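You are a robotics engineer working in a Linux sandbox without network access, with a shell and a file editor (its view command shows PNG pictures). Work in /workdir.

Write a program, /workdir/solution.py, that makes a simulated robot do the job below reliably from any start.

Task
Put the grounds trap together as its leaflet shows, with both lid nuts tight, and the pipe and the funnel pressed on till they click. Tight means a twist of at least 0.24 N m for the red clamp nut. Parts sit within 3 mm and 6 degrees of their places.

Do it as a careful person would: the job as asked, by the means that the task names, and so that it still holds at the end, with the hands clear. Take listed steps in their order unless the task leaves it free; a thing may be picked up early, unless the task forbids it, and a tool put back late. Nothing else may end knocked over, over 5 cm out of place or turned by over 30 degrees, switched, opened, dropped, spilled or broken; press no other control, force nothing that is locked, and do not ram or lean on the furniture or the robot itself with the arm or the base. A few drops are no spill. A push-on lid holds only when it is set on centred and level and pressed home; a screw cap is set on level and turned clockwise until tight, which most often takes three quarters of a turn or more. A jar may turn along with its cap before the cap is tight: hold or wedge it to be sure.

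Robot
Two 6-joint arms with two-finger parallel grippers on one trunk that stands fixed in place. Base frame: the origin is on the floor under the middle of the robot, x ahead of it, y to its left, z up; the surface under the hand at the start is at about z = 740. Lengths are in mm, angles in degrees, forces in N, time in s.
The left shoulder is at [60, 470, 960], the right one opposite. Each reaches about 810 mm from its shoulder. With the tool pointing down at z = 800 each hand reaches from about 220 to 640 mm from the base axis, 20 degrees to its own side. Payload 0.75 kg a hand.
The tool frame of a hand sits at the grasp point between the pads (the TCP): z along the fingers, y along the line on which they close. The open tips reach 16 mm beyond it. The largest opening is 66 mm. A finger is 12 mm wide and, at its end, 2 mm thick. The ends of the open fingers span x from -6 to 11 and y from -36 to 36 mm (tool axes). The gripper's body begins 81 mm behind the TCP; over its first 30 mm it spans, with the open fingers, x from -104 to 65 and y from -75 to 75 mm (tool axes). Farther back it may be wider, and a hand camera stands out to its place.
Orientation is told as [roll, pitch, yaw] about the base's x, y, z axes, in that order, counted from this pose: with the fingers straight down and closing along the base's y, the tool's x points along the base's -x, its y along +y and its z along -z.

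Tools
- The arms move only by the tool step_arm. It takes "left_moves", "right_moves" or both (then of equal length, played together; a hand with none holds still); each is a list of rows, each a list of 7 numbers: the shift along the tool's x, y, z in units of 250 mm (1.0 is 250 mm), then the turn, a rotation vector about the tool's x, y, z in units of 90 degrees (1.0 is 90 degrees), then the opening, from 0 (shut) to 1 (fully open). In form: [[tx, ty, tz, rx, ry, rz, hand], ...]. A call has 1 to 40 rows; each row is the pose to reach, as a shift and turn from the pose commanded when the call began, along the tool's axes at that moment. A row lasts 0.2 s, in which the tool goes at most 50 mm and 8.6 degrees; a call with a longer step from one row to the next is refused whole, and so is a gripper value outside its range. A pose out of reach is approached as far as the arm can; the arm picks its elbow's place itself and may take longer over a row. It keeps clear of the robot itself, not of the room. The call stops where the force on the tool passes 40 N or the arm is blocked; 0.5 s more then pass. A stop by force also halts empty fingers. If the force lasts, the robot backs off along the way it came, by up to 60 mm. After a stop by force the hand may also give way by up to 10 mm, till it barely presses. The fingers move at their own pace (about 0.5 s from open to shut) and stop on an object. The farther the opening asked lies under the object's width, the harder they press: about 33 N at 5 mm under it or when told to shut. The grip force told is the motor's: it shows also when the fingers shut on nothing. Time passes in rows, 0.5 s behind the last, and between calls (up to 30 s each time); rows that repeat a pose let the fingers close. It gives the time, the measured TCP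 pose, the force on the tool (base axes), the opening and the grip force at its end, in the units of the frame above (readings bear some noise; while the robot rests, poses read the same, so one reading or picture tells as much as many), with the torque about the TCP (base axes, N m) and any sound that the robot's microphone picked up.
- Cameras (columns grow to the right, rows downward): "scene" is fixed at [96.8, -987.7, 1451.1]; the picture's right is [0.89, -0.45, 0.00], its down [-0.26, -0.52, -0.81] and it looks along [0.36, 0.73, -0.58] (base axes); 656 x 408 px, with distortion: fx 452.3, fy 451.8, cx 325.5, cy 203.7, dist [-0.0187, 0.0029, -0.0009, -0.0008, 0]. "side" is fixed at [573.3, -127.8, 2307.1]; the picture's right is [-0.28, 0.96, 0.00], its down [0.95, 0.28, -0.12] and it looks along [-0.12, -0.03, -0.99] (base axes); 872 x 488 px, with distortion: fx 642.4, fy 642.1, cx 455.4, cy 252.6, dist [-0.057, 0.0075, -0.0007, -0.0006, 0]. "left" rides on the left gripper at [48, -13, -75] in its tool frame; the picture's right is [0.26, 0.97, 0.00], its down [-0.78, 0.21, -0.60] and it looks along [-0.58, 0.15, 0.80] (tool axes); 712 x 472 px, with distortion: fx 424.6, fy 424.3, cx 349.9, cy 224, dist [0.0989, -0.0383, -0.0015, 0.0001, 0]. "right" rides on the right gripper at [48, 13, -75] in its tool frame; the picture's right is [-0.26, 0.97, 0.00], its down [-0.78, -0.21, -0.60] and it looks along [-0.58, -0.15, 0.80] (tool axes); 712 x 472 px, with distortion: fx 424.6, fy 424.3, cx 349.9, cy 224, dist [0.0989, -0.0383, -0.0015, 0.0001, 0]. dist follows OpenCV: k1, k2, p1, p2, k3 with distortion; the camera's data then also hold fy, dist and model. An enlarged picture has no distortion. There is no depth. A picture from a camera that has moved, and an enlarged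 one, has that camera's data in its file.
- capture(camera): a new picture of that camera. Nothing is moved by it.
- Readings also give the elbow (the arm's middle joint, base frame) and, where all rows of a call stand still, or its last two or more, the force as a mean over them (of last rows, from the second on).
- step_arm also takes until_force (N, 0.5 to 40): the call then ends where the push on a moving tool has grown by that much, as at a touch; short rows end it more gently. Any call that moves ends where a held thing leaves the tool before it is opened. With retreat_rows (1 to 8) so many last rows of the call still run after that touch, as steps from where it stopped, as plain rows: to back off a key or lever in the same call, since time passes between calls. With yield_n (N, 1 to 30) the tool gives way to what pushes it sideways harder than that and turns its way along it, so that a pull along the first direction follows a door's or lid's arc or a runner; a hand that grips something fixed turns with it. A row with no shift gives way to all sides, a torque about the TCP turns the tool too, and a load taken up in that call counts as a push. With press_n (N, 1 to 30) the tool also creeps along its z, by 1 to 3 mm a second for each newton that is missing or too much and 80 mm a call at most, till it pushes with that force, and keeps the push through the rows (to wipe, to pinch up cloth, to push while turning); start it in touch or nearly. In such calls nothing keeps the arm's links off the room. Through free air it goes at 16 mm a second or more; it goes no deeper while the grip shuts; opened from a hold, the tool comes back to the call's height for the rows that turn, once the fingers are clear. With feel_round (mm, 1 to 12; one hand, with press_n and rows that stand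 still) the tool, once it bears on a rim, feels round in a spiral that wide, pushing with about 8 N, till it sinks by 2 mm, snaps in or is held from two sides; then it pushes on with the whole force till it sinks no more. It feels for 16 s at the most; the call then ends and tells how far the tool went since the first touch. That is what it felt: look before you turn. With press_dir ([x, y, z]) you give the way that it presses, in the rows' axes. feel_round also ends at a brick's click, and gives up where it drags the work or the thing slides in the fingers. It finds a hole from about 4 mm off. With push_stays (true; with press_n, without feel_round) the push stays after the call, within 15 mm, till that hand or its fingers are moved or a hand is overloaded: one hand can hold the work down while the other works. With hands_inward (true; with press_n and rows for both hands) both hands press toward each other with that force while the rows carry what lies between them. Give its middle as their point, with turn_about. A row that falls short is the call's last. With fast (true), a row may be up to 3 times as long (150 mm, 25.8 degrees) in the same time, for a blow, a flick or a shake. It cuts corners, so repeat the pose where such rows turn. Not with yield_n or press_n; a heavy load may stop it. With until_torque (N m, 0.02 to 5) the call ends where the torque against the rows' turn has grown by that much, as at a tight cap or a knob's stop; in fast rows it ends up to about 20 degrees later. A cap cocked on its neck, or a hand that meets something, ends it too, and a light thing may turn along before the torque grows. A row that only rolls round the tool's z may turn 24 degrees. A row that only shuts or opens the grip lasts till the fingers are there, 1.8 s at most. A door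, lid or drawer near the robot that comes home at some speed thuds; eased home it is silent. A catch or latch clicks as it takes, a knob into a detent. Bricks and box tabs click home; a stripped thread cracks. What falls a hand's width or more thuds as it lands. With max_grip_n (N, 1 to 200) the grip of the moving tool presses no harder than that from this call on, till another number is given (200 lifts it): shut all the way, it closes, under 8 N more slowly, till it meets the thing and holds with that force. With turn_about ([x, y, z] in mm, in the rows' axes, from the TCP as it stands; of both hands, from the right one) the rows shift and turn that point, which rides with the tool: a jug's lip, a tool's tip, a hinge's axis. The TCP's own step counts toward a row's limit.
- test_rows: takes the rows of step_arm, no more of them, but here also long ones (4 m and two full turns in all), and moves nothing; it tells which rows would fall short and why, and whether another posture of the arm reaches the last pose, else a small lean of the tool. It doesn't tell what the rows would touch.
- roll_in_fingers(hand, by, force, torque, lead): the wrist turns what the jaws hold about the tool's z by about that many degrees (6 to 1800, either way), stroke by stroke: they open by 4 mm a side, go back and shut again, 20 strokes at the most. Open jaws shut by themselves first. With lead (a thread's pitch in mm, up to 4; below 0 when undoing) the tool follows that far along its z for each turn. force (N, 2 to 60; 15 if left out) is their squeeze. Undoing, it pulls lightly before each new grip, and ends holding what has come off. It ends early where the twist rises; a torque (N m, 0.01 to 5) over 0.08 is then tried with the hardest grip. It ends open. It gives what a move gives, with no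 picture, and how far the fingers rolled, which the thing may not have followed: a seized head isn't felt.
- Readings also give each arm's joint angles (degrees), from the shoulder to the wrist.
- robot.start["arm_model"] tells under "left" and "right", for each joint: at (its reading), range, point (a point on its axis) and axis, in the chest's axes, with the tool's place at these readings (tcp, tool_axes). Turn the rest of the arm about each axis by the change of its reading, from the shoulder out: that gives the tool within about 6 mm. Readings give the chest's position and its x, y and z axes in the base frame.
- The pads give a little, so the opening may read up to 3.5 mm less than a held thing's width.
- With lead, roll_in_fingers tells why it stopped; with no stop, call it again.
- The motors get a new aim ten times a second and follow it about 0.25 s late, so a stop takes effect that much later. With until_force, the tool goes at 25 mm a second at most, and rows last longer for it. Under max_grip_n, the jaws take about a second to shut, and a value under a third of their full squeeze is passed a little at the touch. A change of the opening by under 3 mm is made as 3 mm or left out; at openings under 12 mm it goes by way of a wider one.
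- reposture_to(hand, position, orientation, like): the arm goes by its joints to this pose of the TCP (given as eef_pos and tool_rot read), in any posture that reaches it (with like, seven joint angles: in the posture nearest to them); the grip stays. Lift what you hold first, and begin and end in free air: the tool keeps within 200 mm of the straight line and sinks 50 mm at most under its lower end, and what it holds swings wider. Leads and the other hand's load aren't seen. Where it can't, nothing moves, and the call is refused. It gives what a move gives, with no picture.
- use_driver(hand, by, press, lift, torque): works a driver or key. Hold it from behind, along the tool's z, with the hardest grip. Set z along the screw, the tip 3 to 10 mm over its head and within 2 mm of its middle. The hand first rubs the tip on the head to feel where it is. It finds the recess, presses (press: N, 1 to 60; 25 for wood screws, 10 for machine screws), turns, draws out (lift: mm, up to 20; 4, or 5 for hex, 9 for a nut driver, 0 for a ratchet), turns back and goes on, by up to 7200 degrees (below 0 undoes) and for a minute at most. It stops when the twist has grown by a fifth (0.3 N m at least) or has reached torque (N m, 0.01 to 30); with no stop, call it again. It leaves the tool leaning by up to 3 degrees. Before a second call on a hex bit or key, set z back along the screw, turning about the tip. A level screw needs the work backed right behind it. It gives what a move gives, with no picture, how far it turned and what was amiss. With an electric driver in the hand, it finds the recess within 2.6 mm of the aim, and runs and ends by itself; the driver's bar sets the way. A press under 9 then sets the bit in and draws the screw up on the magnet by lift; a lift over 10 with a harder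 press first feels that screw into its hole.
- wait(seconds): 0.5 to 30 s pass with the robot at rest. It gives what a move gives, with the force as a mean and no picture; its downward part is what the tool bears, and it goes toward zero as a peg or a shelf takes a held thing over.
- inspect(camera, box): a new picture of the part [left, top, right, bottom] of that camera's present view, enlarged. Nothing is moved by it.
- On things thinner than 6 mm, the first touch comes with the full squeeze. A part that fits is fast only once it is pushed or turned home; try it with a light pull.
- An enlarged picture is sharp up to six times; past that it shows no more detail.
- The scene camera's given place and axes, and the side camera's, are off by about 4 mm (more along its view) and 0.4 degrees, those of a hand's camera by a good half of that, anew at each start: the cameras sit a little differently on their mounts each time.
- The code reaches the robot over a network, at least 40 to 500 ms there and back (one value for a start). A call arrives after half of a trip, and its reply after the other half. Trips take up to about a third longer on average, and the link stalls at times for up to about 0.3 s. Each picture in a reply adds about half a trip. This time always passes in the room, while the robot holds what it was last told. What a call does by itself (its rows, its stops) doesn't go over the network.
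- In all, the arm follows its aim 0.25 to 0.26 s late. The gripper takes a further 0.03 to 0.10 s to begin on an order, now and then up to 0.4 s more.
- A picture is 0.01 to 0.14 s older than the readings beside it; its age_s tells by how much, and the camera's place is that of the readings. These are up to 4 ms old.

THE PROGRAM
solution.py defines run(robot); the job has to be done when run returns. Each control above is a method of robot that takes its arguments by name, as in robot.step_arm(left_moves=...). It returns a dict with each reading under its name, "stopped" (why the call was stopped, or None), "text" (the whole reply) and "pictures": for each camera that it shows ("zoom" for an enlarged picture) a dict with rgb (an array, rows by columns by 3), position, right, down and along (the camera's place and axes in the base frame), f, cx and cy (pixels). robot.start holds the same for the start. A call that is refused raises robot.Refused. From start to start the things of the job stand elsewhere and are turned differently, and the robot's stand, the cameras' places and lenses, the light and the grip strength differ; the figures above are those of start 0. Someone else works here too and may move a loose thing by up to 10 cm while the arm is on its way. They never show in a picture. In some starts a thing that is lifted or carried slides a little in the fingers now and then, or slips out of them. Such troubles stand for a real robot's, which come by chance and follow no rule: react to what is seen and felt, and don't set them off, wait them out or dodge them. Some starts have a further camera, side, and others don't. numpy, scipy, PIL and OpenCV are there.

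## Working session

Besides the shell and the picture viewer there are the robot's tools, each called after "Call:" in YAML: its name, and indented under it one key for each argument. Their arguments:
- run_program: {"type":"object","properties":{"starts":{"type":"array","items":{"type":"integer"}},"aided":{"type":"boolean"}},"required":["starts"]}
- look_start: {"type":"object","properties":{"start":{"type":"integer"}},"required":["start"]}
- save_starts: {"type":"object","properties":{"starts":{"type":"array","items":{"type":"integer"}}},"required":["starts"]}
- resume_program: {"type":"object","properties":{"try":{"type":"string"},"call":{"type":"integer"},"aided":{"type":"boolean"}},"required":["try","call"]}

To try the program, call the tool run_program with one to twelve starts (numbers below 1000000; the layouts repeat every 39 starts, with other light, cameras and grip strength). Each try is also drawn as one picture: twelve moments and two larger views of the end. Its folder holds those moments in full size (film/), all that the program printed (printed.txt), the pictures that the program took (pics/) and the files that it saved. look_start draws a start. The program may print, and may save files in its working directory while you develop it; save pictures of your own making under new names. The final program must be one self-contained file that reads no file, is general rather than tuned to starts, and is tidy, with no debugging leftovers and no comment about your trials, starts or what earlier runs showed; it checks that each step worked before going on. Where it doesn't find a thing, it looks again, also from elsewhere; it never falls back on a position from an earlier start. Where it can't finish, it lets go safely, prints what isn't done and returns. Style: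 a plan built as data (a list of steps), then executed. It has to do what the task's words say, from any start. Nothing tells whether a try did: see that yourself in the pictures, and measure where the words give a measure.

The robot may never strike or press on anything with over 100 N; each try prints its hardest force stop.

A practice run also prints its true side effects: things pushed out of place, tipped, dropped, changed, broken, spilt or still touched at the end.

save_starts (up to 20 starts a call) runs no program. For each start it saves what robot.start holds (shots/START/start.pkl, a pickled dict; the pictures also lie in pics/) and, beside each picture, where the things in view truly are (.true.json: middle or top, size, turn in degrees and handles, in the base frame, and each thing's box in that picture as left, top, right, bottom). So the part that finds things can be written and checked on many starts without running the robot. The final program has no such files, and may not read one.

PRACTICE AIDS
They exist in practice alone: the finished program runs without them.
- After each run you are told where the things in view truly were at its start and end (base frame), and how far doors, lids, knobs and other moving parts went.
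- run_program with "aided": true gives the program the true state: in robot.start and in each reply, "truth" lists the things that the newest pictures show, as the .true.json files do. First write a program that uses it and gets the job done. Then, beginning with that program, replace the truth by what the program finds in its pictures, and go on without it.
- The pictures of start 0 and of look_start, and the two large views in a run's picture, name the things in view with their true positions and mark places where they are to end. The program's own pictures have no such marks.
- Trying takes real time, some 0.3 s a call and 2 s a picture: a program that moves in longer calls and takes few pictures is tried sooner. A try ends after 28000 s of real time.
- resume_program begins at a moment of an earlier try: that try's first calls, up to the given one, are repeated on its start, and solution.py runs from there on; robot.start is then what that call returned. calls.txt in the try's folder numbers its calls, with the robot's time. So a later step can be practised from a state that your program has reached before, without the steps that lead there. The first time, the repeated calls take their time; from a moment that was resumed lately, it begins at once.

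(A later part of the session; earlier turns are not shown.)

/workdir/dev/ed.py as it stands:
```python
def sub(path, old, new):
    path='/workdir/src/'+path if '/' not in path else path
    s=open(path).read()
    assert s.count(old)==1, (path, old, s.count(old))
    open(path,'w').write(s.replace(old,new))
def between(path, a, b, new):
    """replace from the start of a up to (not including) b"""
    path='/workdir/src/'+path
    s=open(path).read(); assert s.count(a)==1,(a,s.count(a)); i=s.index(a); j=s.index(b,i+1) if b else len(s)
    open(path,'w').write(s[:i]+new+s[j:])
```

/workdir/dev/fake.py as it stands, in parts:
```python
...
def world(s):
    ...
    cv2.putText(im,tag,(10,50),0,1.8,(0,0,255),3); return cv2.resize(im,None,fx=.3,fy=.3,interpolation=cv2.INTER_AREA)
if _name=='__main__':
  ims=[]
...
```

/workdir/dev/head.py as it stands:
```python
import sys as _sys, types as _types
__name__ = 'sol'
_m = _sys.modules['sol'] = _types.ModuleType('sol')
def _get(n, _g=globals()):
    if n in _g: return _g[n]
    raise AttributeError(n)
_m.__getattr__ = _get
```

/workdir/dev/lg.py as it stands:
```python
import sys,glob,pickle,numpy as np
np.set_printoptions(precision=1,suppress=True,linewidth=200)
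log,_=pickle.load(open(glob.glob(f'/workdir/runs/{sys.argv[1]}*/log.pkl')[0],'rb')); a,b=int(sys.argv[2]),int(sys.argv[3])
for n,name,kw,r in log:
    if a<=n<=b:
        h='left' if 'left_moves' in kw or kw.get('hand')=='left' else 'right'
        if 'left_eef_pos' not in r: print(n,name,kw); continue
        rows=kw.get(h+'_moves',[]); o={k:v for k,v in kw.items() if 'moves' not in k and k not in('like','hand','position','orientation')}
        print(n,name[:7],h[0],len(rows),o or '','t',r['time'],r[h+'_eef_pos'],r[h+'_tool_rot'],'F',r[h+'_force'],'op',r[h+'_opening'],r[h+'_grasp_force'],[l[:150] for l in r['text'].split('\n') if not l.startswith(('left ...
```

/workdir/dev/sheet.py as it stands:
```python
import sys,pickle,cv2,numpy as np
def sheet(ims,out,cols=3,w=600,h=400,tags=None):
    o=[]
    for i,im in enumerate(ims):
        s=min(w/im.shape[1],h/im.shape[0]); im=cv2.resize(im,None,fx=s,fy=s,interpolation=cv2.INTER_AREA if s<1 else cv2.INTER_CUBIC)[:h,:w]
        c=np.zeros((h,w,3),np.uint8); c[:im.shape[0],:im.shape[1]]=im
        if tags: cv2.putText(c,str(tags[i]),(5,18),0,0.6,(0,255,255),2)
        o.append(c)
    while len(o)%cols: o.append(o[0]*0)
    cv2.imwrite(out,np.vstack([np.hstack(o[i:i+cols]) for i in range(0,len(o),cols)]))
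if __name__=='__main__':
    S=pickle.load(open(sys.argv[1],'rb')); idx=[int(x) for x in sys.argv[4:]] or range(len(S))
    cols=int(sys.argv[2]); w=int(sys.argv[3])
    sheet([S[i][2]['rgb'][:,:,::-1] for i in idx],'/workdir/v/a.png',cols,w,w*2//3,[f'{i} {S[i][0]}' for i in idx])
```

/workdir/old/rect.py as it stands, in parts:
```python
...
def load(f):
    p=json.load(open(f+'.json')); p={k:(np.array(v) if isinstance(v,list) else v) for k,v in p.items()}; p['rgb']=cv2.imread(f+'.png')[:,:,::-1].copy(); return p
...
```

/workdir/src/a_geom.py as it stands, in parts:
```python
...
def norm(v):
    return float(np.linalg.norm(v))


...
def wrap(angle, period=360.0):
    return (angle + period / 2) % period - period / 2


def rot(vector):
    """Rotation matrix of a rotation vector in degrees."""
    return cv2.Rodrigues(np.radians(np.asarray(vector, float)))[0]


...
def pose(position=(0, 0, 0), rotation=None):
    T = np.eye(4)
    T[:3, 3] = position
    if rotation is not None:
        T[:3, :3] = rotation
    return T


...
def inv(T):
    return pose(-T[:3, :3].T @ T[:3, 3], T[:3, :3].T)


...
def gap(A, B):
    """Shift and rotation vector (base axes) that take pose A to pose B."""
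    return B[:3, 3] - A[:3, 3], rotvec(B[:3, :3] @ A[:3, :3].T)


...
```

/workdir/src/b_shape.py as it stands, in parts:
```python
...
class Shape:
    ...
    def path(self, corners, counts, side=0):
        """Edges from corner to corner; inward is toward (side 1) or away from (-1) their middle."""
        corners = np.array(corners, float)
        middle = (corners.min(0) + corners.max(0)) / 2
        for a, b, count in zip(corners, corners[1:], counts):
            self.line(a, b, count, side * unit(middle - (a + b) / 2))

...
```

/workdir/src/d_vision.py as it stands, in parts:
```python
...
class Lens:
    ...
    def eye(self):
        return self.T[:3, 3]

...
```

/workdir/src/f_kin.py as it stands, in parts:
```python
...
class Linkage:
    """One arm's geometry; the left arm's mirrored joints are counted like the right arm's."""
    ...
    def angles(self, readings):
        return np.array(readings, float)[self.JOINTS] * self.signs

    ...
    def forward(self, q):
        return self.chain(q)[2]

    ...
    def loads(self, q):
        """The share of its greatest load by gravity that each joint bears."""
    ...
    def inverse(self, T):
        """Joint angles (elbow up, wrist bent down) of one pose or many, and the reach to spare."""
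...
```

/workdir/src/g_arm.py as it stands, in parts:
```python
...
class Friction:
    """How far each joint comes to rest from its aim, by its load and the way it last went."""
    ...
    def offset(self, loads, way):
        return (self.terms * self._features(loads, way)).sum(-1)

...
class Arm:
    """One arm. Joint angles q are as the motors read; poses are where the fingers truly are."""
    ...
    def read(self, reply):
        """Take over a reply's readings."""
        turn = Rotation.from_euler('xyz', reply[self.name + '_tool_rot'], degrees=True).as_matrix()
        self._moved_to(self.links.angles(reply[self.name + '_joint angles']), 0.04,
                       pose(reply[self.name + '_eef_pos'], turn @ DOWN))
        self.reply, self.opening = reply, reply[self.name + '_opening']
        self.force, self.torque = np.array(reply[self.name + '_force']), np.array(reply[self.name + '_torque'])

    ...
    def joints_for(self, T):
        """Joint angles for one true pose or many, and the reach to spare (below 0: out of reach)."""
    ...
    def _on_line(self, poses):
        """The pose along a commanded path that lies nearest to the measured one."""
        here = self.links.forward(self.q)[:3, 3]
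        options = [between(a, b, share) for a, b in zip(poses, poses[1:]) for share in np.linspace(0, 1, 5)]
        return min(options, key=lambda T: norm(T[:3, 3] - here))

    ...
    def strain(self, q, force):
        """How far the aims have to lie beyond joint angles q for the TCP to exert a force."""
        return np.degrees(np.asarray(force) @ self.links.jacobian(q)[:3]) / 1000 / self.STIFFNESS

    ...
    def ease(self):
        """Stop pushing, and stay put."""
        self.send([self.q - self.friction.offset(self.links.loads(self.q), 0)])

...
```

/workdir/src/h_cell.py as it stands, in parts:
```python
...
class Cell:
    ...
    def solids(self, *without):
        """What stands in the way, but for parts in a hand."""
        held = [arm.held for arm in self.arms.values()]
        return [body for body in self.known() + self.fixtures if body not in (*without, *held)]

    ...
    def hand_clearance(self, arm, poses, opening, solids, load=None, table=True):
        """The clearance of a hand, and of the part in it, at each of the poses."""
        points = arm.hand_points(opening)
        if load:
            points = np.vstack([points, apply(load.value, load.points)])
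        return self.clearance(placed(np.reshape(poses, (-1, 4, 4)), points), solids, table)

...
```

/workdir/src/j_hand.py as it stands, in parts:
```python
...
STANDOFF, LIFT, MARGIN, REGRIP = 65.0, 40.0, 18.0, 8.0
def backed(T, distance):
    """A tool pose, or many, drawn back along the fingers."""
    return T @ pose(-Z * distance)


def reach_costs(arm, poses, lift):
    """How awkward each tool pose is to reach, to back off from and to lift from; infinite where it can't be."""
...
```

```bash
cd /workdir && cat > dev/t_line.py <<'E'
# where does the command end after a stop?  implied from the next free move
exec(open('/workdir/dev/lib.py').read())
import re
st=pickle.load(open('/workdir/shots/0/start.pkl','rb'))
P=lambda m:pose(np.array(m[:3])*250,rot(np.array(m[3:6])*90))
F=Friction(); F.terms[1]=[0,1.75,.63,.7]; F.terms[2]=[.1,.33,.4,0]; F.terms[3,1]=-.3; F.terms[4,1]=.25
for d in sorted(glob.glob('/workdir/runs/0[23]*')):
  try: log=pickle.load(open(d+'/log.pkl','rb'))[0]
  except Exception: continue
  for h in ('left','right'):
    L=Linkage(st['arm_model'][h],st['chest position']); pend=None; last=None
    for n,name,kw,r in log:
        if name=='reposture_to' and kw['hand']==h:
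            if pend and pend['after']:
                q=last; way=np.sign(np.round(q-pend['qprev'],1))
                aim=L.forward(q-F.offset(L.loads(q),way))@inv(pend['rel']); q0=pend['q']
                neutral=L.forward(q0-F.offset(L.loads(q0),0))[:3,3]-L.forward(q0)[:3,3]
                print(pend['kind'],d[-11:],h[0],pend['n'],'implied-meas',(aim[:3,3]-L.forward(q0)[:3,3]).round(1),'neutral',neutral.round(1),'dq',wrap(L.inverse(aim)[0]-q0)[1:5],'F',pend['F'],'held' if pend['held'] else '')
            pend=None
        elif name=='step_arm' and h+'_moves' in kw:
            ms=kw[h+'_moves']; q=L.angles(r[h+'_joint angles'])
            if r['stopped'] or 'press_n' in kw:
                kind='line' if 'line' in str(r['stopped']) else 'feel' if 'feel_round' in kw else 'press' if 'press_n' in kw else 'torq' if 'torque' in r['stopped'] else 'other'
                pend=dict(n=n,kind=kind,q=q,rel=np.eye(4),after=0,F=r[h+'_force'],held=r[h+'_grasp_force']>5)
            elif 'out of reach' in r['text']: pend=None
            elif pend: pend['rel']=pend['rel']@P(ms[-1]); pend['after']=len(ms)>5 and norm(P(ms[-1])[:3,3])>20; pend['qprev']=last
        elif name in('roll_in_fingers',) : pend=None
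        if h+'_joint angles' in r: last=L.angles(r[h+'_joint angles'])
E
timeout 200 python3 dev/t_line.py | sort | cut -c1-200; python3 dev/lg.py 034 374 384 | cut -c1-200;  python3 dev/lg.py 034 393 402 | cut -c1-200; python3 dev/lg.py 034 422 433 | cut -c1-200
```

```text
feel /034_start6 l 172 implied-meas [ 3.6 -2.3 16.4] neutral [ 3.  -4.8 21.5] dq [-1.3  -0.31  0.11  0.19] F [-0.5, 4.8, 4.1] held
feel 33_start111 r 105 implied-meas [1.3 1.5 6.8] neutral [ 2.2  2.3 16.7] dq [-0.56 -0.3   0.05 -0.04] F [-1.1, -0.6, -2.1] held
feel 33_start111 r 75 implied-meas [ 3.6 -2.3  5.6] neutral [ 2.   2.1 16.5] dq [-0.5  -0.19 -0.29  0.12] F [-2.6, -2.0, -0.1] held
feel 33_start111 r 89 implied-meas [-0.7  0.7 -5.8] neutral [ 2.1  2.3 16.8] dq [ 0.46  0.29 -0.34 -0.5 ] F [-0.9, 0.2, 12.0] held
line /021_start2 l 80 implied-meas [ 3.8 -3.   9.6] neutral [ 3.9 -3.  12.7] dq [-0.95 -0.38  0.1  -0.18] F [-2.5, 1.4, 0.3] held
line /022_start2 r 233 implied-meas [3.8 3.8 7.9] neutral [5.4 2.9 9.3] dq [-0.97 -0.3   0.14  0.06] F [-0.4, 0.0, 3.3] held
line /024_start9 l 56 implied-meas [ 3.5 -1.   3.8] neutral [ 3.2 -3.2  4.7] dq [-0.69 -0.14  0.56 -0.02] F [0.4, -0.9, 3.9] held
line /024_start9 l 87 implied-meas [ 2.4 -2.7  3. ] neutral [ 3.9 -2.5  4.2] dq [-0.57 -0.16  0.12 -0.05] F [1.0, 0.2, 3.1] held
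line /024_start9 r 72 implied-meas [3.1 4.  5.9] neutral [3.2 4.6 6.9] dq [-0.8  -0.35 -0.73  0.12] F [1.1, 0.6, 3.4] held
line /025_start9 l 134 implied-meas [ 3.7 -0.9  7.4] neutral [ 3.6 -3.3 11.9] dq [-0.85 -0.14  0.2  -0.22] F [-1.6, 1.2, 0.6] held
line /025_start9 l 149 implied-meas [ 2.6 -0.9  8.6] neutral [ 3.1 -2.7 11.8] dq [-0.82 -0.44  0.21  0.34] F [-0.5, 0.6, 1.5] 
line /025_start9 l 236 implied-meas [ 2.6 -1.2  9.8] neutral [ 2.6 -3.7 13.4] dq [-1.19  0.06 -0.11 -0.22] F [-0.9, 0.4, -0.7] held
line /025_start9 l 271 implied-meas [1.8 0.3 9.2] neutral [ 3.  -3.4 12.4] dq [-0.87 -0.45 -0.34  0.92] F [-0.1, 0.2, -0.3] held
line /025_start9 l 307 implied-meas [ 2.2 -2.8  9.9] neutral [ 2.1 -4.2 15. ] dq [-0.88 -0.4   0.07  0.06] F [-1.7, 1.8, -1.7] held
line /025_start9 l 93 implied-meas [ 2.5 -0.8  3.2] neutral [ 3.8 -2.9  4.4] dq [-0.68  0.02  0.04 -0.07] F [-0.6, 0.0, 1.3] held
line /025_start9 r 348 implied-meas [-0.6  6.  20. ] neutral [ 1.5  3.  20.3] dq [-0.95 -1.65 -0.02  0.63] F [-0.9, -2.4, -1.6] held
line /034_start6 l 133 implied-meas [ 4.6 -2.   6.4] neutral [ 4.2 -3.5  8.2] dq [-0.73 -0.41 -0.32  0.19] F [-0.6, 0.4, 5.5] held
line /034_start6 l 186 implied-meas [ 1.6 -2.7 16.1] neutral [ 2.4 -3.8 21.2] dq [-1.22 -0.39  0.09  0.1 ] F [-0.9, 1.2, -0.4] 
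line /034_start6 l 261 implied-meas [ 2.7 -3.4 15. ] neutral [ 2.3 -4.1 17.2] dq [-1.31 -0.38  0.6  -0.02] F [-1.3, 2.4, 0.4] held
line /034_start6 l 320 implied-meas [ 1.1 -3.8 11.6] neutral [ 2.7 -3.8 14.8] dq [-1.16 -0.28 -0.27 -0.06] F [0.8, 0.4, 0.3] held
line /034_start6 l 472 implied-meas [-1.1 -2.1 11.9] neutral [ 1.6 -2.3 14.1] dq [-0.89 -0.81 -0.63  0.96] F [-0.1, 0.5, 2.5] held
line /034_start6 l 486 implied-meas [ 1.2 -1.7 11. ] neutral [ 1.3 -1.8 14.6] dq [-0.57 -1.14 -0.23  0.83] F [-2.0, 3.3, -1.3] 
line /034_start6 l 82 implied-meas [ 2.3 -4.7  7.3] neutral [ 3.1 -4.5  8.2] dq [-0.86 -0.4   0.35  0.17] F [-0.3, -0.2, 3.7] held
line /034_start6 l 95 implied-meas [ 3.2 -1.9  4.6] neutral [ 3.7 -3.8  5.9] dq [-0.81 -0.05  0.22 -0.1 ] F [-1.1, 0.3, 1.0] held
line /034_start6 r 348 implied-meas [-0.8  2.8 14.4] neutral [ 1.8  2.9 15.8] dq [-1.22 -0.6   0.1   0.57] F [-1.3, -1.8, -2.7] held
line 028_start41 l 64 implied-meas [6.3 1.6 9.8] neutral [ 6.3 -0.2 10.1] dq [-1.21 -0.3   0.37 -0.06] F [-0.6, -0.4, -0.8] held
line 028_start41 l 79 implied-meas [ 4.  -3.5  4.4] neutral [ 3.7 -2.8  4.3] dq [-0.72 -0.46 -0.49  0.2 ] F [0.2, 1.1, 7.7] held
line 028_start41 r 95 implied-meas [0.4 2.1 6.4] neutral [3.4 4.9 8.1] dq [-0.98 -0.02  0.36  0.44] F [0.2, -0.7, 3.9] held
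line 029_start45 l 127 implied-meas [ 2.9 -1.5  3.8] neutral [ 3.8 -2.5  4.7] dq [-0.73 -0.07  0.63 -0.15] F [-0.7, 0.3, 1.1] held
line 029_start45 l 141 implied-meas [4.4 0.7 5.8] neutral [ 5.1 -1.6  6.2] dq [-0.89 -0.28  0.33  0.32] F [-0.4, 0.9, 3.3] held
line 029_start45 l 207 implied-meas [ 3.1 -3.7 15.8] neutral [ 3.  -4.8 20.7] dq [-1.21 -0.29 -0.2  -0.23] F [-0.5, 2.3, 0.4] held
line 029_start45 l 302 implied-meas [-0.8 -5.1 11.2] neutral [ 2.6 -3.8 14.1] dq [-1.1  -0.33 -0.37  0.02] F [-0.7, 1.6, -0.9] held
line 029_start45 l 477 implied-meas [ 0.6 -2.7 13.4] neutral [ 1.6 -2.2 13.8] dq [-0.68 -1.49 -0.1   1.34] F [-1.8, 2.3, 0.3] held
line 029_start45 l 72 implied-meas [ 2.5 -1.4  4.8] neutral [ 4.5 -2.   6.6] dq [-0.79 -0.14  0.66 -0.22] F [0.6, -1.0, 4.2] held
line 029_start45 l 86 implied-meas [ 4.  -2.4  6.9] neutral [ 3.7 -4.   8.2] dq [-0.83 -0.4   0.34  0.23] F [-0.2, -0.2, 0.4] held
line 029_start45 l 99 implied-meas [ 2.7 -4.6  5.5] neutral [ 4.  -3.8  6.4] dq [-0.79 -0.33 -0.33  0.06] F [-0.6, 1.0, 1.4] held
line 029_start45 r 362 implied-meas [-1.4  2.8 11.7] neutral [ 1.7  2.9 15.8] dq [-1.24 -0.05  0.38 -0.09] F [-0.3, 0.1, 1.9] held
line 031_start33 r 70 implied-meas [ 3.4  0.1 11.7] neutral [ 2.   2.1 16.6] dq [-0.89 -0.62 -0.5   0.26] F [-1.2, -1.2, -3.1] held
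line 032_start72 r 157 implied-meas [ 2.1  1.9 12.7] neutral [ 2.3  2.4 16.4] dq [-1.31 -0.02  0.5  -0.42] F [-1.4, -1.2, 1.9] held
line 032_start72 r 93 implied-meas [-2.8  3.5  7.5] neutral [ 2.   2.1 16.6] dq [-0.63 -0.3   0.05  0.33] F [-2.0, -2.6, -3.2] held
line 33_start111 r 117 implied-meas [ 1.5  2.5 13.3] neutral [ 2.2  2.3 16.8] dq [-0.84 -1.03 -0.08  0.66] F [-1.5, -2.1, -3.1] held
press /020_start2 l 181 implied-meas [  0.8  -1.6 -13.3] neutral [ 3.3 -2.5 12.5] dq [ 1.52  0.22  0.4  -1.57] F [-10.1, 9.6, 30.5] held
torq /034_start6 l 398 implied-meas [ 1.4 -1.8 10.1] neutral [ 2.3 -2.5 11.9] dq [-1.02 -0.44 -0.02  0.31] F [1.4, -1.7, 2.6] held
torq /034_start6 r 447 implied-meas [2.4 1.1 6.5] neutral [2.3 2.6 8.9] dq [-0.71 -0.35 -0.42  0.14] F [1.1, 0.3, -0.4] held
374 step_ar l 18 {'until_force': 8} t 905.0 [360.1, 132.6, 900.9] [1.9, -1.0, 98.1] F [-2.3, 1.9, 3.9] op 32.8 30.8 ["stopped in row 11 (left hand): the force on the tool changed by as much as was ask
375 capture {'camera': 'left'}
376 inspect {'camera': 'right', 'box': [267, 123, 432, 232]}
377 step_ar l 15 {'press_n': 4, 'until_torque': 0.15} t 910.0 [360.6, 133.0, 899.6] [0.6, -1.8, 147.3] F [0.0, -0.3, -0.1] op 32.8 30.8 
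378 step_ar l 1  t 910.9 [360.6, 132.9, 899.5] [0.7, -1.8, 146.5] F [-1.1, 0.1, -7.6] op 32.8 30.8 
379 step_ar l 2 {'max_grip_n': 200} t 912.6 [360.6, 133.0, 899.4] [0.7, -1.8, 146.5] F [0.3, -0.6, -0.8] op 48.8 0.1 
380 step_ar l 2 {'max_grip_n': 200} t 913.8 [360.6, 133.0, 899.4] [0.7, -1.8, 146.5] F [0.2, 0.3, 0.0] op 48.8 0.1 
381 repostu l 0  t 914.7 [360.3, 133.2, 899.4] [0.7, -1.9, 146.5] F [-0.6, 0.7, -0.5] op 48.8 0.0 
382 step_ar l 16 {'max_grip_n': 200} t 918.5 [360.7, 132.9, 899.7] [1.4, -1.2, 117.9] F [0.5, -1.4, 0.4] op 48.8 0.1 
383 step_ar l 4  t 920.1 [359.6, 133.1, 896.0] [1.1, -1.9, 118.1] F [-1.1, 2.2, -1.0] op 48.8 0.1 
384 step_ar l 16 {'max_grip_n': 9, 'until_torque': 0.15} t 925.0 [360.1, 132.9, 896.5] [0.0, -2.2, 147.0] F [0.8, -0.4, -0.3] op 33.0 5.9 
393 step_ar l 16 {'max_grip_n': 200} t 966.3 [359.7, 132.5, 896.0] [1.1, -1.8, 117.0] F [-0.4, 1.7, -0.9] op 49.5 0.1 
394 step_ar l 16 {'max_grip_n': 9, 'until_torque': 0.15} t 970.8 [359.9, 133.2, 895.9] [-2.1, 0.6, -108.0] F [0.0, -1.6, 0.6] op 33.8 11.5 ['stopped in row 13 (left hand): the torque grew by the amoun
395 step_ar l 2 {'max_grip_n': 200} t 972.1 [360.0, 133.4, 895.9] [-2.1, 0.7, -105.6] F [0.9, -0.3, 0.0] op 49.5 0.1 
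396 repostu l 0  t 973.1 [359.8, 133.7, 895.9] [-2.2, 0.8, -105.5] F [-0.7, 2.3, -0.3] op 49.5 0.0 
397 step_ar l 11 {'max_grip_n': 200} t 976.0 [359.9, 133.6, 896.2] [1.0, -2.1, 117.4] F [0.7, -2.2, 0.4] op 49.5 0.2 
398 step_ar l 39 {'max_grip_n': 200, 'until_torque': 0.35} t 981.5 [359.9, 133.6, 896.3] [1.6, -1.7, 106.0] F [1.4, -1.7, 2.6] op 32.0 30.4 ['stopped in row 13 (left hand): the torque grew by the amou
399 step_ar l 2 {'max_grip_n': 200} t 982.8 [359.9, 133.7, 896.2] [1.6, -1.7, 106.0] F [-0.1, -1.1, 1.1] op 49.0 0.1 
400 step_ar l 11  t 985.7 [360.2, 133.0, 970.8] [1.2, -0.7, 105.9] F [-0.5, -0.4, -2.3] op 49.0 0.0 
401 repostu l 0  t 986.6 [360.1, 132.8, 971.1] [1.2, -0.7, 105.9] F [1.0, -2.3, 0.4] op 49.0 0.1 
402 step_ar l 2 {'max_grip_n': 200} t 987.9 [360.1, 132.9, 971.3] [1.2, -0.7, 105.9] F [-1.4, 1.1, -1.2] op 66.0 0.1 
422 step_ar r 17 {'until_force': 8} t 1030.5 [319.4, -174.4, 899.7] [-0.5, 2.1, -170.5] F [-1.4, -2.6, 1.4] op 32.0 30.6 ["stopped in row 11 (right hand): the force on the tool changed by as much as w
423 inspect {'camera': 'left', 'box': [267, 124, 435, 235]}
424 inspect {'camera': 'right', 'box': [0, 0, 533, 353]}
425 step_ar r 15 {'press_n': 4, 'until_torque': 0.15} t 1035.8 [318.8, -173.2, 898.3] [1.5, 2.0, -115.5] F [-5.6, -3.4, 14.4] op 32.0 30.6 
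426 step_ar r 1  t 1036.8 [318.8, -173.2, 898.4] [1.5, 2.1, -116.3] F [-7.6, -5.9, 5.8] op 32.0 30.8 
427 step_ar r 2 {'max_grip_n': 200} t 1038.1 [322.0, -173.9, 898.6] [2.0, 2.4, -116.4] F [-0.2, -0.5, -0.2] op 49.0 0.0 
428 step_ar r 2 {'max_grip_n': 200} t 1039.2 [322.2, -173.8, 898.8] [2.0, 2.5, -116.4] F [0.0, -1.3, 0.2] op 49.0 0.1 
429 repostu r 0  t 1040.1 [322.3, -173.7, 898.9] [2.0, 2.5, -116.4] F [0.3, -0.3, -0.4] op 49.0 0.2 
430 step_ar r 16 {'max_grip_n': 200} t 1044.1 [322.6, -173.5, 899.4] [0.6, 3.2, -144.5] F [0.1, 0.2, 0.7] op 49.0 0.1 
431 step_ar r 4  t 1045.6 [318.1, -173.9, 895.8] [0.6, 2.8, -143.7] F [0.7, 1.2, -0.1] op 49.0 0.1 
432 step_ar r 4  t 1047.2 [318.0, -173.7, 895.2] [0.5, 2.9, -143.7] F [0.4, 0.5, -1.3] op 49.0 0.1 
433 step_ar r 16 {'max_grip_n': 9, 'until_torque': 0.15} t 1052.1 [317.7, -173.9, 894.7] [1.9, 2.3, -114.7] F [2.0, 3.4, -1.3] op 32.5 7.7 
```

```bash
cd /workdir && cat dev/ed.py && python3 - <<'E'
import sys; sys.path.insert(0,'/workdir/dev')
from ed import sub
sub('g_arm',"""            self.commanded = self._on_line(path) if stopped and 'line' in stopped else self.links.forward(self.q)
            self.in_step = False
""","""            self.commanded, self.in_step = self._left_at(path, stopped), False
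""")
sub('g_arm','''    def _on_line(self, poses):
        """The pose along a commanded path that lies nearest to the measured one."""
        here = self.links.forward(self.q)[:3, 3]
        options = [between(a, b, share) for a, b in zip(poses, poses[1:]) for share in np.linspace(0, 1, 5)]
        return min(options, key=lambda T: norm(T[:3, 3] - here))
''','''    def _left_at(self, path, stopped):
        """The commanded pose after a call that stopped or pressed: it lies above the measured one by the arm's sag."""
        aim = self.q - 0.8 * self.friction.offset(self.links.loads(self.q), 0)
        here = self.links.forward(aim if stopped else aim + self.strain(self.q, -self.force))
        options = [between(a, b, share) for a, b in zip(path, path[1:]) for share in np.linspace(0, 1, 5)]
        return min(options, key=lambda T: norm(gap(T, here)[0])) if 'line' in str(stopped) else here
''')
sub('i_find',"[(440, 60), (420, 400), (420, -300), (270, 170), (270, -90), (290, 450), (600, 300), (580, -80), (330, -520)]",
 "[(480, -90), (480, 140), (420, 400), (420, -330), (270, 170), (270, -90), (290, 450), (600, 300), (330, -520)]")
E
timeout 250 python3 dev/fake.py 17 v 2>&1 | cut -c1-220 | head -40
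```

```text
def sub(path, old, new):
    path='/workdir/src/'+path if '/' not in path else path
    s=open(path).read()
    assert s.count(old)==1, (path, old, s.count(old))
    open(path,'w').write(s.replace(old,new))
def between(path, a, b, new):
    """replace from the start of a up to (not including) b"""
    path='/workdir/src/'+path
    s=open(path).read(); assert s.count(a)==1,(a,s.count(a)); i=s.index(a); j=s.index(b,i+1) if b else len(s)
    open(path,'w').write(s[:i]+new+s[j:])
Traceback (most recent call last):
  File "/workdir/dev/fake.py", line 73, in <module>
    globals()[row[1].__name__](cell,*[cell.parts[row[2]]] if row[2] else [])
    ~~~~~~~~~~~~~~~~~~~~~~~~~~^^^^^^^^^^^^^^^^^^^^^^^^^^^^^^^^^^^^^^^^^^^^^^
  File "/workdir/src/k_tank.py", line 171, in bring_tank
    raise Trouble(f'the {part.name} lies in the way of the tank')
sol.Trouble: the first nut lies in the way of the tank
bring the tank within reach 0s
    chart [443. -53.] -88 stay inf best 72.7 goal [345. -13.] -30 (array([375.17, -73.29]), '-58')
    stopover funnel [246. 154. 765.] (array([260., 200., 765.]), array([0., 0., 1.]))
    grasp funnel left 0 13 miss [ 0. -0.  0. -0. -0. -0.] open 55 cost 4.2
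    put down False [-0.  0. -2.  0.  0. -0.] F [ 1.2 -0.5  0.1]
    stopover first nut [ 241.  -100.   747.7] (array([ 250. , -140. ,  747.7]), array([0., 0., 1.]))
    grasp first nut right 0 4 miss [-0. -0.  0. -0.  0. -0.] open 32 cost 6.9
    put down False [-0. -0. -2. -0.  0. -0.] F [-0.5 -0.5 -0.7]
    stopover second nut [315.  -99.  747.7] (array([300. , 285. , 747.7]), array([0., 0., 1.]))
    grasp second nut left 3 11 miss [-0.  0.  0.  0.  0. -0.] open 32 cost 15.5
    put down False [ 0. -0. -2. -0.  0. -0.] F [ 1.2 -0.5  0.1]
    slid left [-105.  -84.  112.] [ 0. -1.  0.] 28 miss [-0. -0.  0. -0. -0.  0.] F [ 1.2 -0.5  0.1] -1.0
    chart [375.17 -73.29] -58 stay inf best 51.8 goal [300. -13.] -90 (array([309.65, -35.44]), '-94')
    stopover first nut [ 250.  -140.   747.7] None
    stopover first nut [ 250.  -140.   747.7] None
    stopover first nut [ 250.  -140.   747.7] None
    stopover first nut [ 250.  -140.   747.7] None
    stopover first nut [ 250.  -140.   747.7] None
17 FAIL bring the tank within reach: the first nut lies in the way of the tank rows 345 calls 39 pics 5 takes 3 (clear -1) slides 1 arms 99  cpu 17 [375. -73.] -58 maxcost 16Traceback (most recent call last):
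  File "<stdin>", line 3, in <module>
  File "/workdir/dev/ed.py", line 3, in sub
    s=open(path).read()
      ~~~~^^^^^^
FileNotFoundError: [Errno 2] No such file or directory: '/workdir/src/g_arm'
```

```bash
cd /workdir && (timeout 250 python3 dev/fake.py 4 v 2>&1 | cut -c1-220 | head -40) & cd /workdir; (timeout 250 python3 dev/fake.py 16 v 2>&1 | cut -c1-220 | head -40 > /tmp/16.txt); wait; cat /tmp/16.txt; cat dev/plans.py
```

```text
Traceback (most recent call last):
  File "/workdir/dev/fake.py", line 73, in <module>
    globals()[row[1].__name__](cell,*[cell.parts[row[2]]] if row[2] else [])
    ~~~~~~~~~~~~~~~~~~~~~~~~~~^^^^^^^^^^^^^^^^^^^^^^^^^^^^^^^^^^^^^^^^^^^^^^
  File "/workdir/src/m_steps.py", line 235, in press_on
    arm = seat_part(cell, part, settles)
  File "/workdir/src/m_steps.py", line 163, in seat_part
    arm = holder_of(cell, part) or fetch(cell, part)
                                   ~~~~~^^^^^^^^^^^^
  File "/workdir/src/j_hand.py", line 235, in fetch
    raise Trouble(f'the {part.name} cannot be brought into a good grip')
sol.Trouble: the standpipe cannot be brought into a good grip
bring the tank within reach 0s
    chart [420. 141.] -95 stay inf best 48.1 goal [400.  87.] -100 (array([338.99,  53.3 ]), '-111')
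    stopover standpipe [238.  177.  759.5] None
    stopover first nut [207.   55.  747.7] (array([450. , 485. , 747.7]), array([0., 0., 1.]))
    grasp first nut left 1 15 miss [ 0. -0.  0. -0. -0. -0.] open 32 cost 10.4
    put down False [-0. -0. -2. -0.  0. -0.] F [0.3 0.6 0.2]
    stopover second nut [269.   47.  747.7] (array([ 250. , -190. ,  747.7]), array([0., 0., 1.]))
    grasp second nut right 1 2 miss [-0. -0. -0. -0.  0. -0.] open 32 cost 18.0
    put down False [ 0.  0. -2.  0. -0.  0.] F [ 0.4  1.6 -0.1]
    stopover standpipe [238.  177.  759.5] None
    stopover standpipe [238.  177.  759.5] None
    stopover standpipe [238.  177.  759.5] None
    stopover standpipe [238.  177.  759.5] None
    slid right [139. -42. 112.] [ 0.87 -0.5   0.  ] 28 miss [-0. -0.  0. -0.  0. -0.] F [ 0.4  1.6 -0.1] -1.0
    chart [338.99  53.3 ] -111 stay 39.6 best 41.6 goal [340.  67.] -120 None
press the standpipe on 19s
    stopover standpipe [238.  177.  759.5] None
4 FAIL press the standpipe on: the standpipe cannot be brought into a good grip rows 315 calls 30 pics 4 takes 2 (clear 2) slides 1 arms 99  cpu 20 [339.  53.] -111 maxcost 18
Traceback (most recent call last):
  File "/workdir/dev/fake.py", line 73, in <module>
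    globals()[row[1].__name__](cell,*[cell.parts[row[2]]] if row[2] else [])
    ~~~~~~~~~~~~~~~~~~~~~~~~~~^^^^^^^^^^^^^^^^^^^^^^^^^^^^^^^^^^^^^^^^^^^^^^
  File "/workdir/src/m_steps.py", line 209, in set_in
    arm = seat_part(cell, part, settles)
  File "/workdir/src/m_steps.py", line 163, in seat_part
    arm = holder_of(cell, part) or fetch(cell, part)
                                   ~~~~~^^^^^^^^^^^^
  File "/workdir/src/j_hand.py", line 235, in fetch
    raise Trouble(f'the {part.name} cannot be brought into a good grip')
sol.Trouble: the lid cannot be brought into a good grip
bring the tank within reach 0s
    chart [478. 276.] 36 stay 142.1 best 140.8 goal [458.74 284.04] 45 None
press the standpipe on 8s
    stopover standpipe [367.   40.  759.5] (array([365. , -10. , 759.5]), array([-1.,  0.,  0.]))
    grasp standpipe left 8 12 miss [-0.  0.  0. -0.  0. -0.] open 38 cost 5.7
    put down False [ 0.  0. -2.  0.  0.  0.] F [0.  0.2 0. ]
    grasp standpipe left 4 0 miss [ 0.  0.  0.  0. -0. -0.] open 38 cost 19.7
    lined up change 0.0 miss [0. 0. 3.] [-0. -0.  0.] doubt [16.09, 22.5, 23.21, 3.32, 3.62, 3.59]
    lined up change 0.0 miss [0. 0. 0.] [ 0. -0.  0.] doubt [16.15, 22.52, 23.18, 3.32, 3.62, 3.6]
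    lowered standpipe [ 0. -0.  0.  0. -0.  0.] F [0.  0.2 0. ] 
    pushed in grip True 
    pressed True 
slide the white baffle in 12s
    grasp white baffle left 0 1 miss [ 0.  0. -0.  0.  0.  0.] open 11 cost 4.4
    lined up change 0.0 miss [ 0. -0.  3.] [-0. -0.  0.] doubt [19.35, 21.03, 21.47, 3.26, 3.91, 3.36]
    lined up change 0.0 miss [ 0. -0. -0.] [-0. -0. -0.] doubt [19.43, 21.04, 21.46, 3.26, 3.91, 3.36]
    lowered white baffle [ 0. -0.  0. -0. -0. -0.] F [0.  0.2 0. ] 
    confirm white baffle [-0.  0.  0.] [0. 0. 0.] 
slide the orange baffle in 13s
    grasp orange baffle left 0 0 miss [0. 0. 0. 0. 0. 0.] open 11 cost 6.5
    lined up change 0.0 miss [0. 0. 3.] [0. 0. 0.] doubt [18.76, 22.18, 22.66, 3.13, 4.02, 3.35]
    lined up change 0.0 miss [-0.  0.  0.] [-0. -0.  0.] doubt [18.85, 22.18, 22.66, 3.13, 4.02, 3.35]
    lowered orange baffle [ 0.  0. -0.  0.  0.  0.] F [0.  0.2 0. ] 
    confirm orange baffle [-0. -0.  0.] [0. 0. 0.] 
set the basket in 14s
    grasp basket left 0 0 miss [ 0.  0. -0.  0. -0.  0.] open 11 cost 2.8
    lined up change 0.0 miss [0. 0. 3.] [-0.  0.  0.] doubt [18.64, 19.08, 20.38, 3.17, 3.94, 3.41]
    lined up change 0.0 miss [0. 0. 0.] [-0. -0.  0.] doubt [18.7, 19.1, 20.36, 3.17, 3.93, 3.42]
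import sys,cv2,numpy as np
ims=[cv2.imread(f'/workdir/v/plan{s}.png') for s in sys.argv[1:]]
while len(ims)%4: ims.append(ims[0]*0)
cv2.imwrite('/workdir/v/a.png',np.vstack([np.hstack(ims[i:i+4]) for i in range(0,len(ims),4)]))
```

```bash
cd /workdir && python3 - <<'E'
import sys; sys.path.insert(0,'/workdir/dev')
from ed import sub
sub('g_arm.py',"""            self.commanded = self._on_line(path) if stopped and 'line' in stopped else self.links.forward(self.q)
            self.in_step = False
""","""            self.commanded, self.in_step = self._left_at(path, stopped), False
""")
sub('g_arm.py','''    def _on_line(self, poses):
        """The pose along a commanded path that lies nearest to the measured one."""
        here = self.links.forward(self.q)[:3, 3]
        options = [between(a, b, share) for a, b in zip(poses, poses[1:]) for share in np.linspace(0, 1, 5)]
        return min(options, key=lambda T: norm(T[:3, 3] - here))
''','''    def _left_at(self, path, stopped):
        """The commanded pose after a call that stopped or pressed: it lies above the measured one by the arm's sag."""
        aim = self.q - 0.8 * self.friction.offset(self.links.loads(self.q), 0)
        here = self.links.forward(aim if stopped else aim + self.strain(self.q, -self.force))
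        options = [between(a, b, share) for a, b in zip(path, path[1:]) for share in np.linspace(0, 1, 5)]
        return min(options, key=lambda T: norm(gap(T, here)[0])) if 'line' in str(stopped) else here
''')
sub('i_find.py',"[(440, 60), (420, 400), (420, -300), (270, 170), (270, -90), (290, 450), (600, 300), (580, -80), (330, -520)]",
 "[(480, -90), (480, 140), (420, 400), (420, -330), (270, 170), (270, -90), (290, 450), (600, 300), (330, -520)]")
E
cat > /tmp/a.py <<'E'
import sys; sys.argv=['x']
src=open('/workdir/dev/fake.py').read(); exec(src[:src.index("if _name=='__main__'")])
for s,name in ((4,'standpipe'),(16,'lid')):
    CELL=cell=world(s); p=cell.parts[name]
    poses=p.T@p.turns[None]@p.grips[:,None]
    for a in cell.arms.values():
        rc=reach_costs(a,poses,LIFT)
        room=np.min([cell.hand_clearance(a,backed(poses,b),p.opening,cell.solids(p),table=False) for b in (0,30)],axis=0).reshape(rc.shape)
        sp=a.joints_for(poses)[1]
        print(s,a.name,'reachable',np.isfinite(rc).sum(),'best spare',sp.max(), 'per grip',sp.max(1).round())
        for g,t in np.argwhere(np.isfinite(rc)):
            if room[g,t]>-5:
                T=poses[g,t]; print('   ',g,t,'reach %.1f room %.1f'%(rc[g,t],room[g,t]),T[:3,2],T[:3,1],[ (getattr(b,'name','fix'),round(float(cell.hand_clearance(a,T,p.opening,[b],table=False)[0]),1)) for b in cell.solids(p) if cell.hand_clearance(a,T,p.opening,[b],table=False)<10])
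E
timeout 200 python3 /tmp/a.py | head -70; python3 -c "
import cv2,numpy as np
a=[cv2.imread(f'/workdir/shots/{s}/pics/000_{c}.png') for s in (4,16) for c in ('side',)]
cv2.imwrite('/workdir/v/a.png',np.hstack([cv2.resize(x[60:430,150:750],None,fx=1.3,fy=1.3) for x in a]))"
```

```text
4 left reachable 76 best spare 290.9761663355283 per grip [  29.   94.   94.  291.  291.  254.  254.  246.  246. -155.  -82.  -82.  151.  150.  218.  218.  289.  289.]
    3 3 reach 6.3 room -4.7 [-0.56 -0.66 -0.5 ] [-0.7   0.06  0.71] [('tank', -1.3), ('white baffle', -0.0), ('funnel', -4.7)]
    4 13 reach 5.0 room -1.0 [-0.24 -0.69 -0.68] [ 0.96 -0.08 -0.26] [('tank', 4.5), ('fix', 6.4)]
    4 14 reach 5.4 room -0.7 [-0.41 -0.67 -0.61] [ 0.86 -0.08 -0.5 ] [('tank', -0.7), ('white baffle', 7.2)]
    4 15 reach 6.3 room -1.7 [-0.56 -0.66 -0.5 ] [ 0.7  -0.06 -0.71] [('tank', -1.3), ('white baffle', 1.0)]
    5 1 reach 3.2 room -0.7 [-0.27 -0.4  -0.88] [-0.96  0.08  0.26] [('tank', -0.6)]
    5 2 reach 4.1 room -1.1 [-0.49 -0.38 -0.78] [-0.86  0.08  0.5 ] [('tank', -0.4)]
    5 3 reach 5.3 room -1.3 [-0.68 -0.37 -0.64] [-0.7   0.06  0.71] [('tank', -1.1)]
    5 4 reach 6.7 room -3.1 [-0.82 -0.35 -0.45] [-0.5   0.04  0.87] [('tank', -3.0)]
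    6 13 reach 3.2 room -0.7 [-0.27 -0.4  -0.88] [ 0.96 -0.08 -0.26] [('tank', -0.6)]
    6 14 reach 4.1 room -1.1 [-0.49 -0.38 -0.78] [ 0.86 -0.08 -0.5 ] [('tank', -0.4)]
    6 15 reach 5.3 room -1.8 [-0.68 -0.37 -0.64] [ 0.7  -0.06 -0.71] [('tank', -1.8)]
    6 16 reach 6.7 room -3.1 [-0.82 -0.35 -0.45] [ 0.5  -0.04 -0.87] [('tank', -3.0)]
    7 0 reach 1.0 room -0.9 [-0.01 -0.09 -1.  ] [-1.    0.09  0.  ] [('fix', -0.9)]
    7 1 reach 1.8 room -1.1 [-0.26 -0.06 -0.96] [-0.96  0.08  0.26] [('tank', -1.1)]
    7 2 reach 3.4 room -1.1 [-0.5  -0.04 -0.86] [-0.86  0.08  0.5 ] [('tank', -1.1)]
    7 3 reach 5.0 room -1.6 [-0.71 -0.03 -0.7 ] [-0.7   0.06  0.71] [('tank', -1.1)]
    7 4 reach 6.6 room -2.8 [-0.87 -0.01 -0.5 ] [-0.5   0.04  0.87] [('tank', -2.8)]
    8 12 reach 1.0 room -0.3 [-0.01 -0.09 -1.  ] [ 1.   -0.09  0.  ] [('fix', -0.3)]
    8 13 reach 1.8 room -1.1 [-0.26 -0.06 -0.96] [ 0.96 -0.08 -0.26] [('tank', -1.1)]
    8 14 reach 3.4 room -1.1 [-0.5  -0.04 -0.86] [ 0.86 -0.08 -0.5 ] [('tank', -1.1)]
    8 15 reach 5.0 room -1.9 [-0.71 -0.03 -0.7 ] [ 0.7  -0.06 -0.71] [('tank', -1.9)]
    8 16 reach 6.6 room -2.8 [-0.87 -0.01 -0.5 ] [ 0.5  -0.04 -0.87] [('tank', -2.8)]
    12 2 reach 6.4 room -1.8 [-0.29  0.74 -0.61] [ 0.86 -0.08 -0.5 ] [('tank', -1.2), ('first nut', 10.0), ('second nut', 4.3)]
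    13 14 reach 6.4 room -1.8 [-0.29  0.74 -0.61] [-0.86  0.08  0.5 ] [('tank', -1.2), ('second nut', 5.3)]
    14 1 reach 3.4 room -0.7 [-0.2   0.44 -0.88] [ 0.96 -0.08 -0.26] [('tank', -0.6), ('fix', 6.2)]
    14 2 reach 4.5 room -1.1 [-0.41  0.46 -0.78] [ 0.86 -0.08 -0.5 ] [('tank', -0.4)]
    14 3 reach 6.1 room -1.8 [-0.6   0.48 -0.64] [ 0.7  -0.06 -0.71] [('tank', -1.1)]
    15 13 reach 3.4 room -0.7 [-0.2   0.44 -0.88] [-0.96  0.08  0.26] [('tank', -0.6), ('fix', 6.2)]
    15 14 reach 4.5 room -1.1 [-0.41  0.46 -0.78] [-0.86  0.08  0.5 ] [('tank', -0.4)]
    15 15 reach 6.1 room -1.5 [-0.6   0.48 -0.64] [-0.7   0.06  0.71] [('tank', -0.9)]
    16 0 reach 0.8 room -2.8 [ 0.01  0.09 -1.  ] [ 1.   -0.09  0.  ] [('fix', -2.8)]
    16 1 reach 1.9 room -1.1 [-0.25  0.11 -0.96] [ 0.96 -0.08 -0.26] [('tank', -1.1)]
    16 2 reach 3.5 room -1.1 [-0.49  0.13 -0.86] [ 0.86 -0.08 -0.5 ] [('tank', -1.1)]
    16 3 reach 5.1 room -1.7 [-0.69  0.15 -0.7 ] [ 0.7  -0.06 -0.71] [('tank', -1.1)]
    16 4 reach 6.9 room -2.8 [-0.85  0.16 -0.5 ] [ 0.5  -0.04 -0.87] [('tank', -2.8)]
    17 12 reach 0.8 room -3.4 [ 0.01  0.09 -1.  ] [-1.    0.09 -0.  ] [('fix', -3.4)]
    17 13 reach 1.9 room -1.1 [-0.25  0.11 -0.96] [-0.96  0.08  0.26] [('tank', -1.1)]
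    17 14 reach 3.5 room -1.6 [-0.49  0.13 -0.86] [-0.86  0.08  0.5 ] [('tank', -1.2)]
    17 15 reach 5.1 room -1.6 [-0.69  0.15 -0.7 ] [-0.7   0.06  0.71] [('tank', -1.4)]
    17 16 reach 6.9 room -2.8 [-0.85  0.16 -0.5 ] [-0.5   0.04  0.87] [('tank', -2.8)]
4 right reachable 13 best spare 62.27782683060198 per grip [-441. -362. -362. -211. -211. -157. -157. -134. -134. -522. -354. -354.   62.   62.   29.   34. -134. -134.]
    12 2 reach 7.4 room -1.8 [-0.29  0.74 -0.61] [ 0.86 -0.08 -0.5 ] [('tank', -1.2), ('first nut', 10.0), ('second nut', 4.3)]
    13 14 reach 7.4 room -1.8 [-0.29  0.74 -0.61] [-0.86  0.08  0.5 ] [('tank', -1.2)]
16 left reachable 0 best spare -222.30970320221547 per grip [-314. -347. -282. -378. -251. -408. -222. -314. -282. -347. -251. -378. -222. -408.]
16 right reachable 0 best spare -130.56625279174028 per grip [-131. -133. -133. -140. -140. -152. -152. -131. -133. -133. -140. -140. -152. -152.]
```

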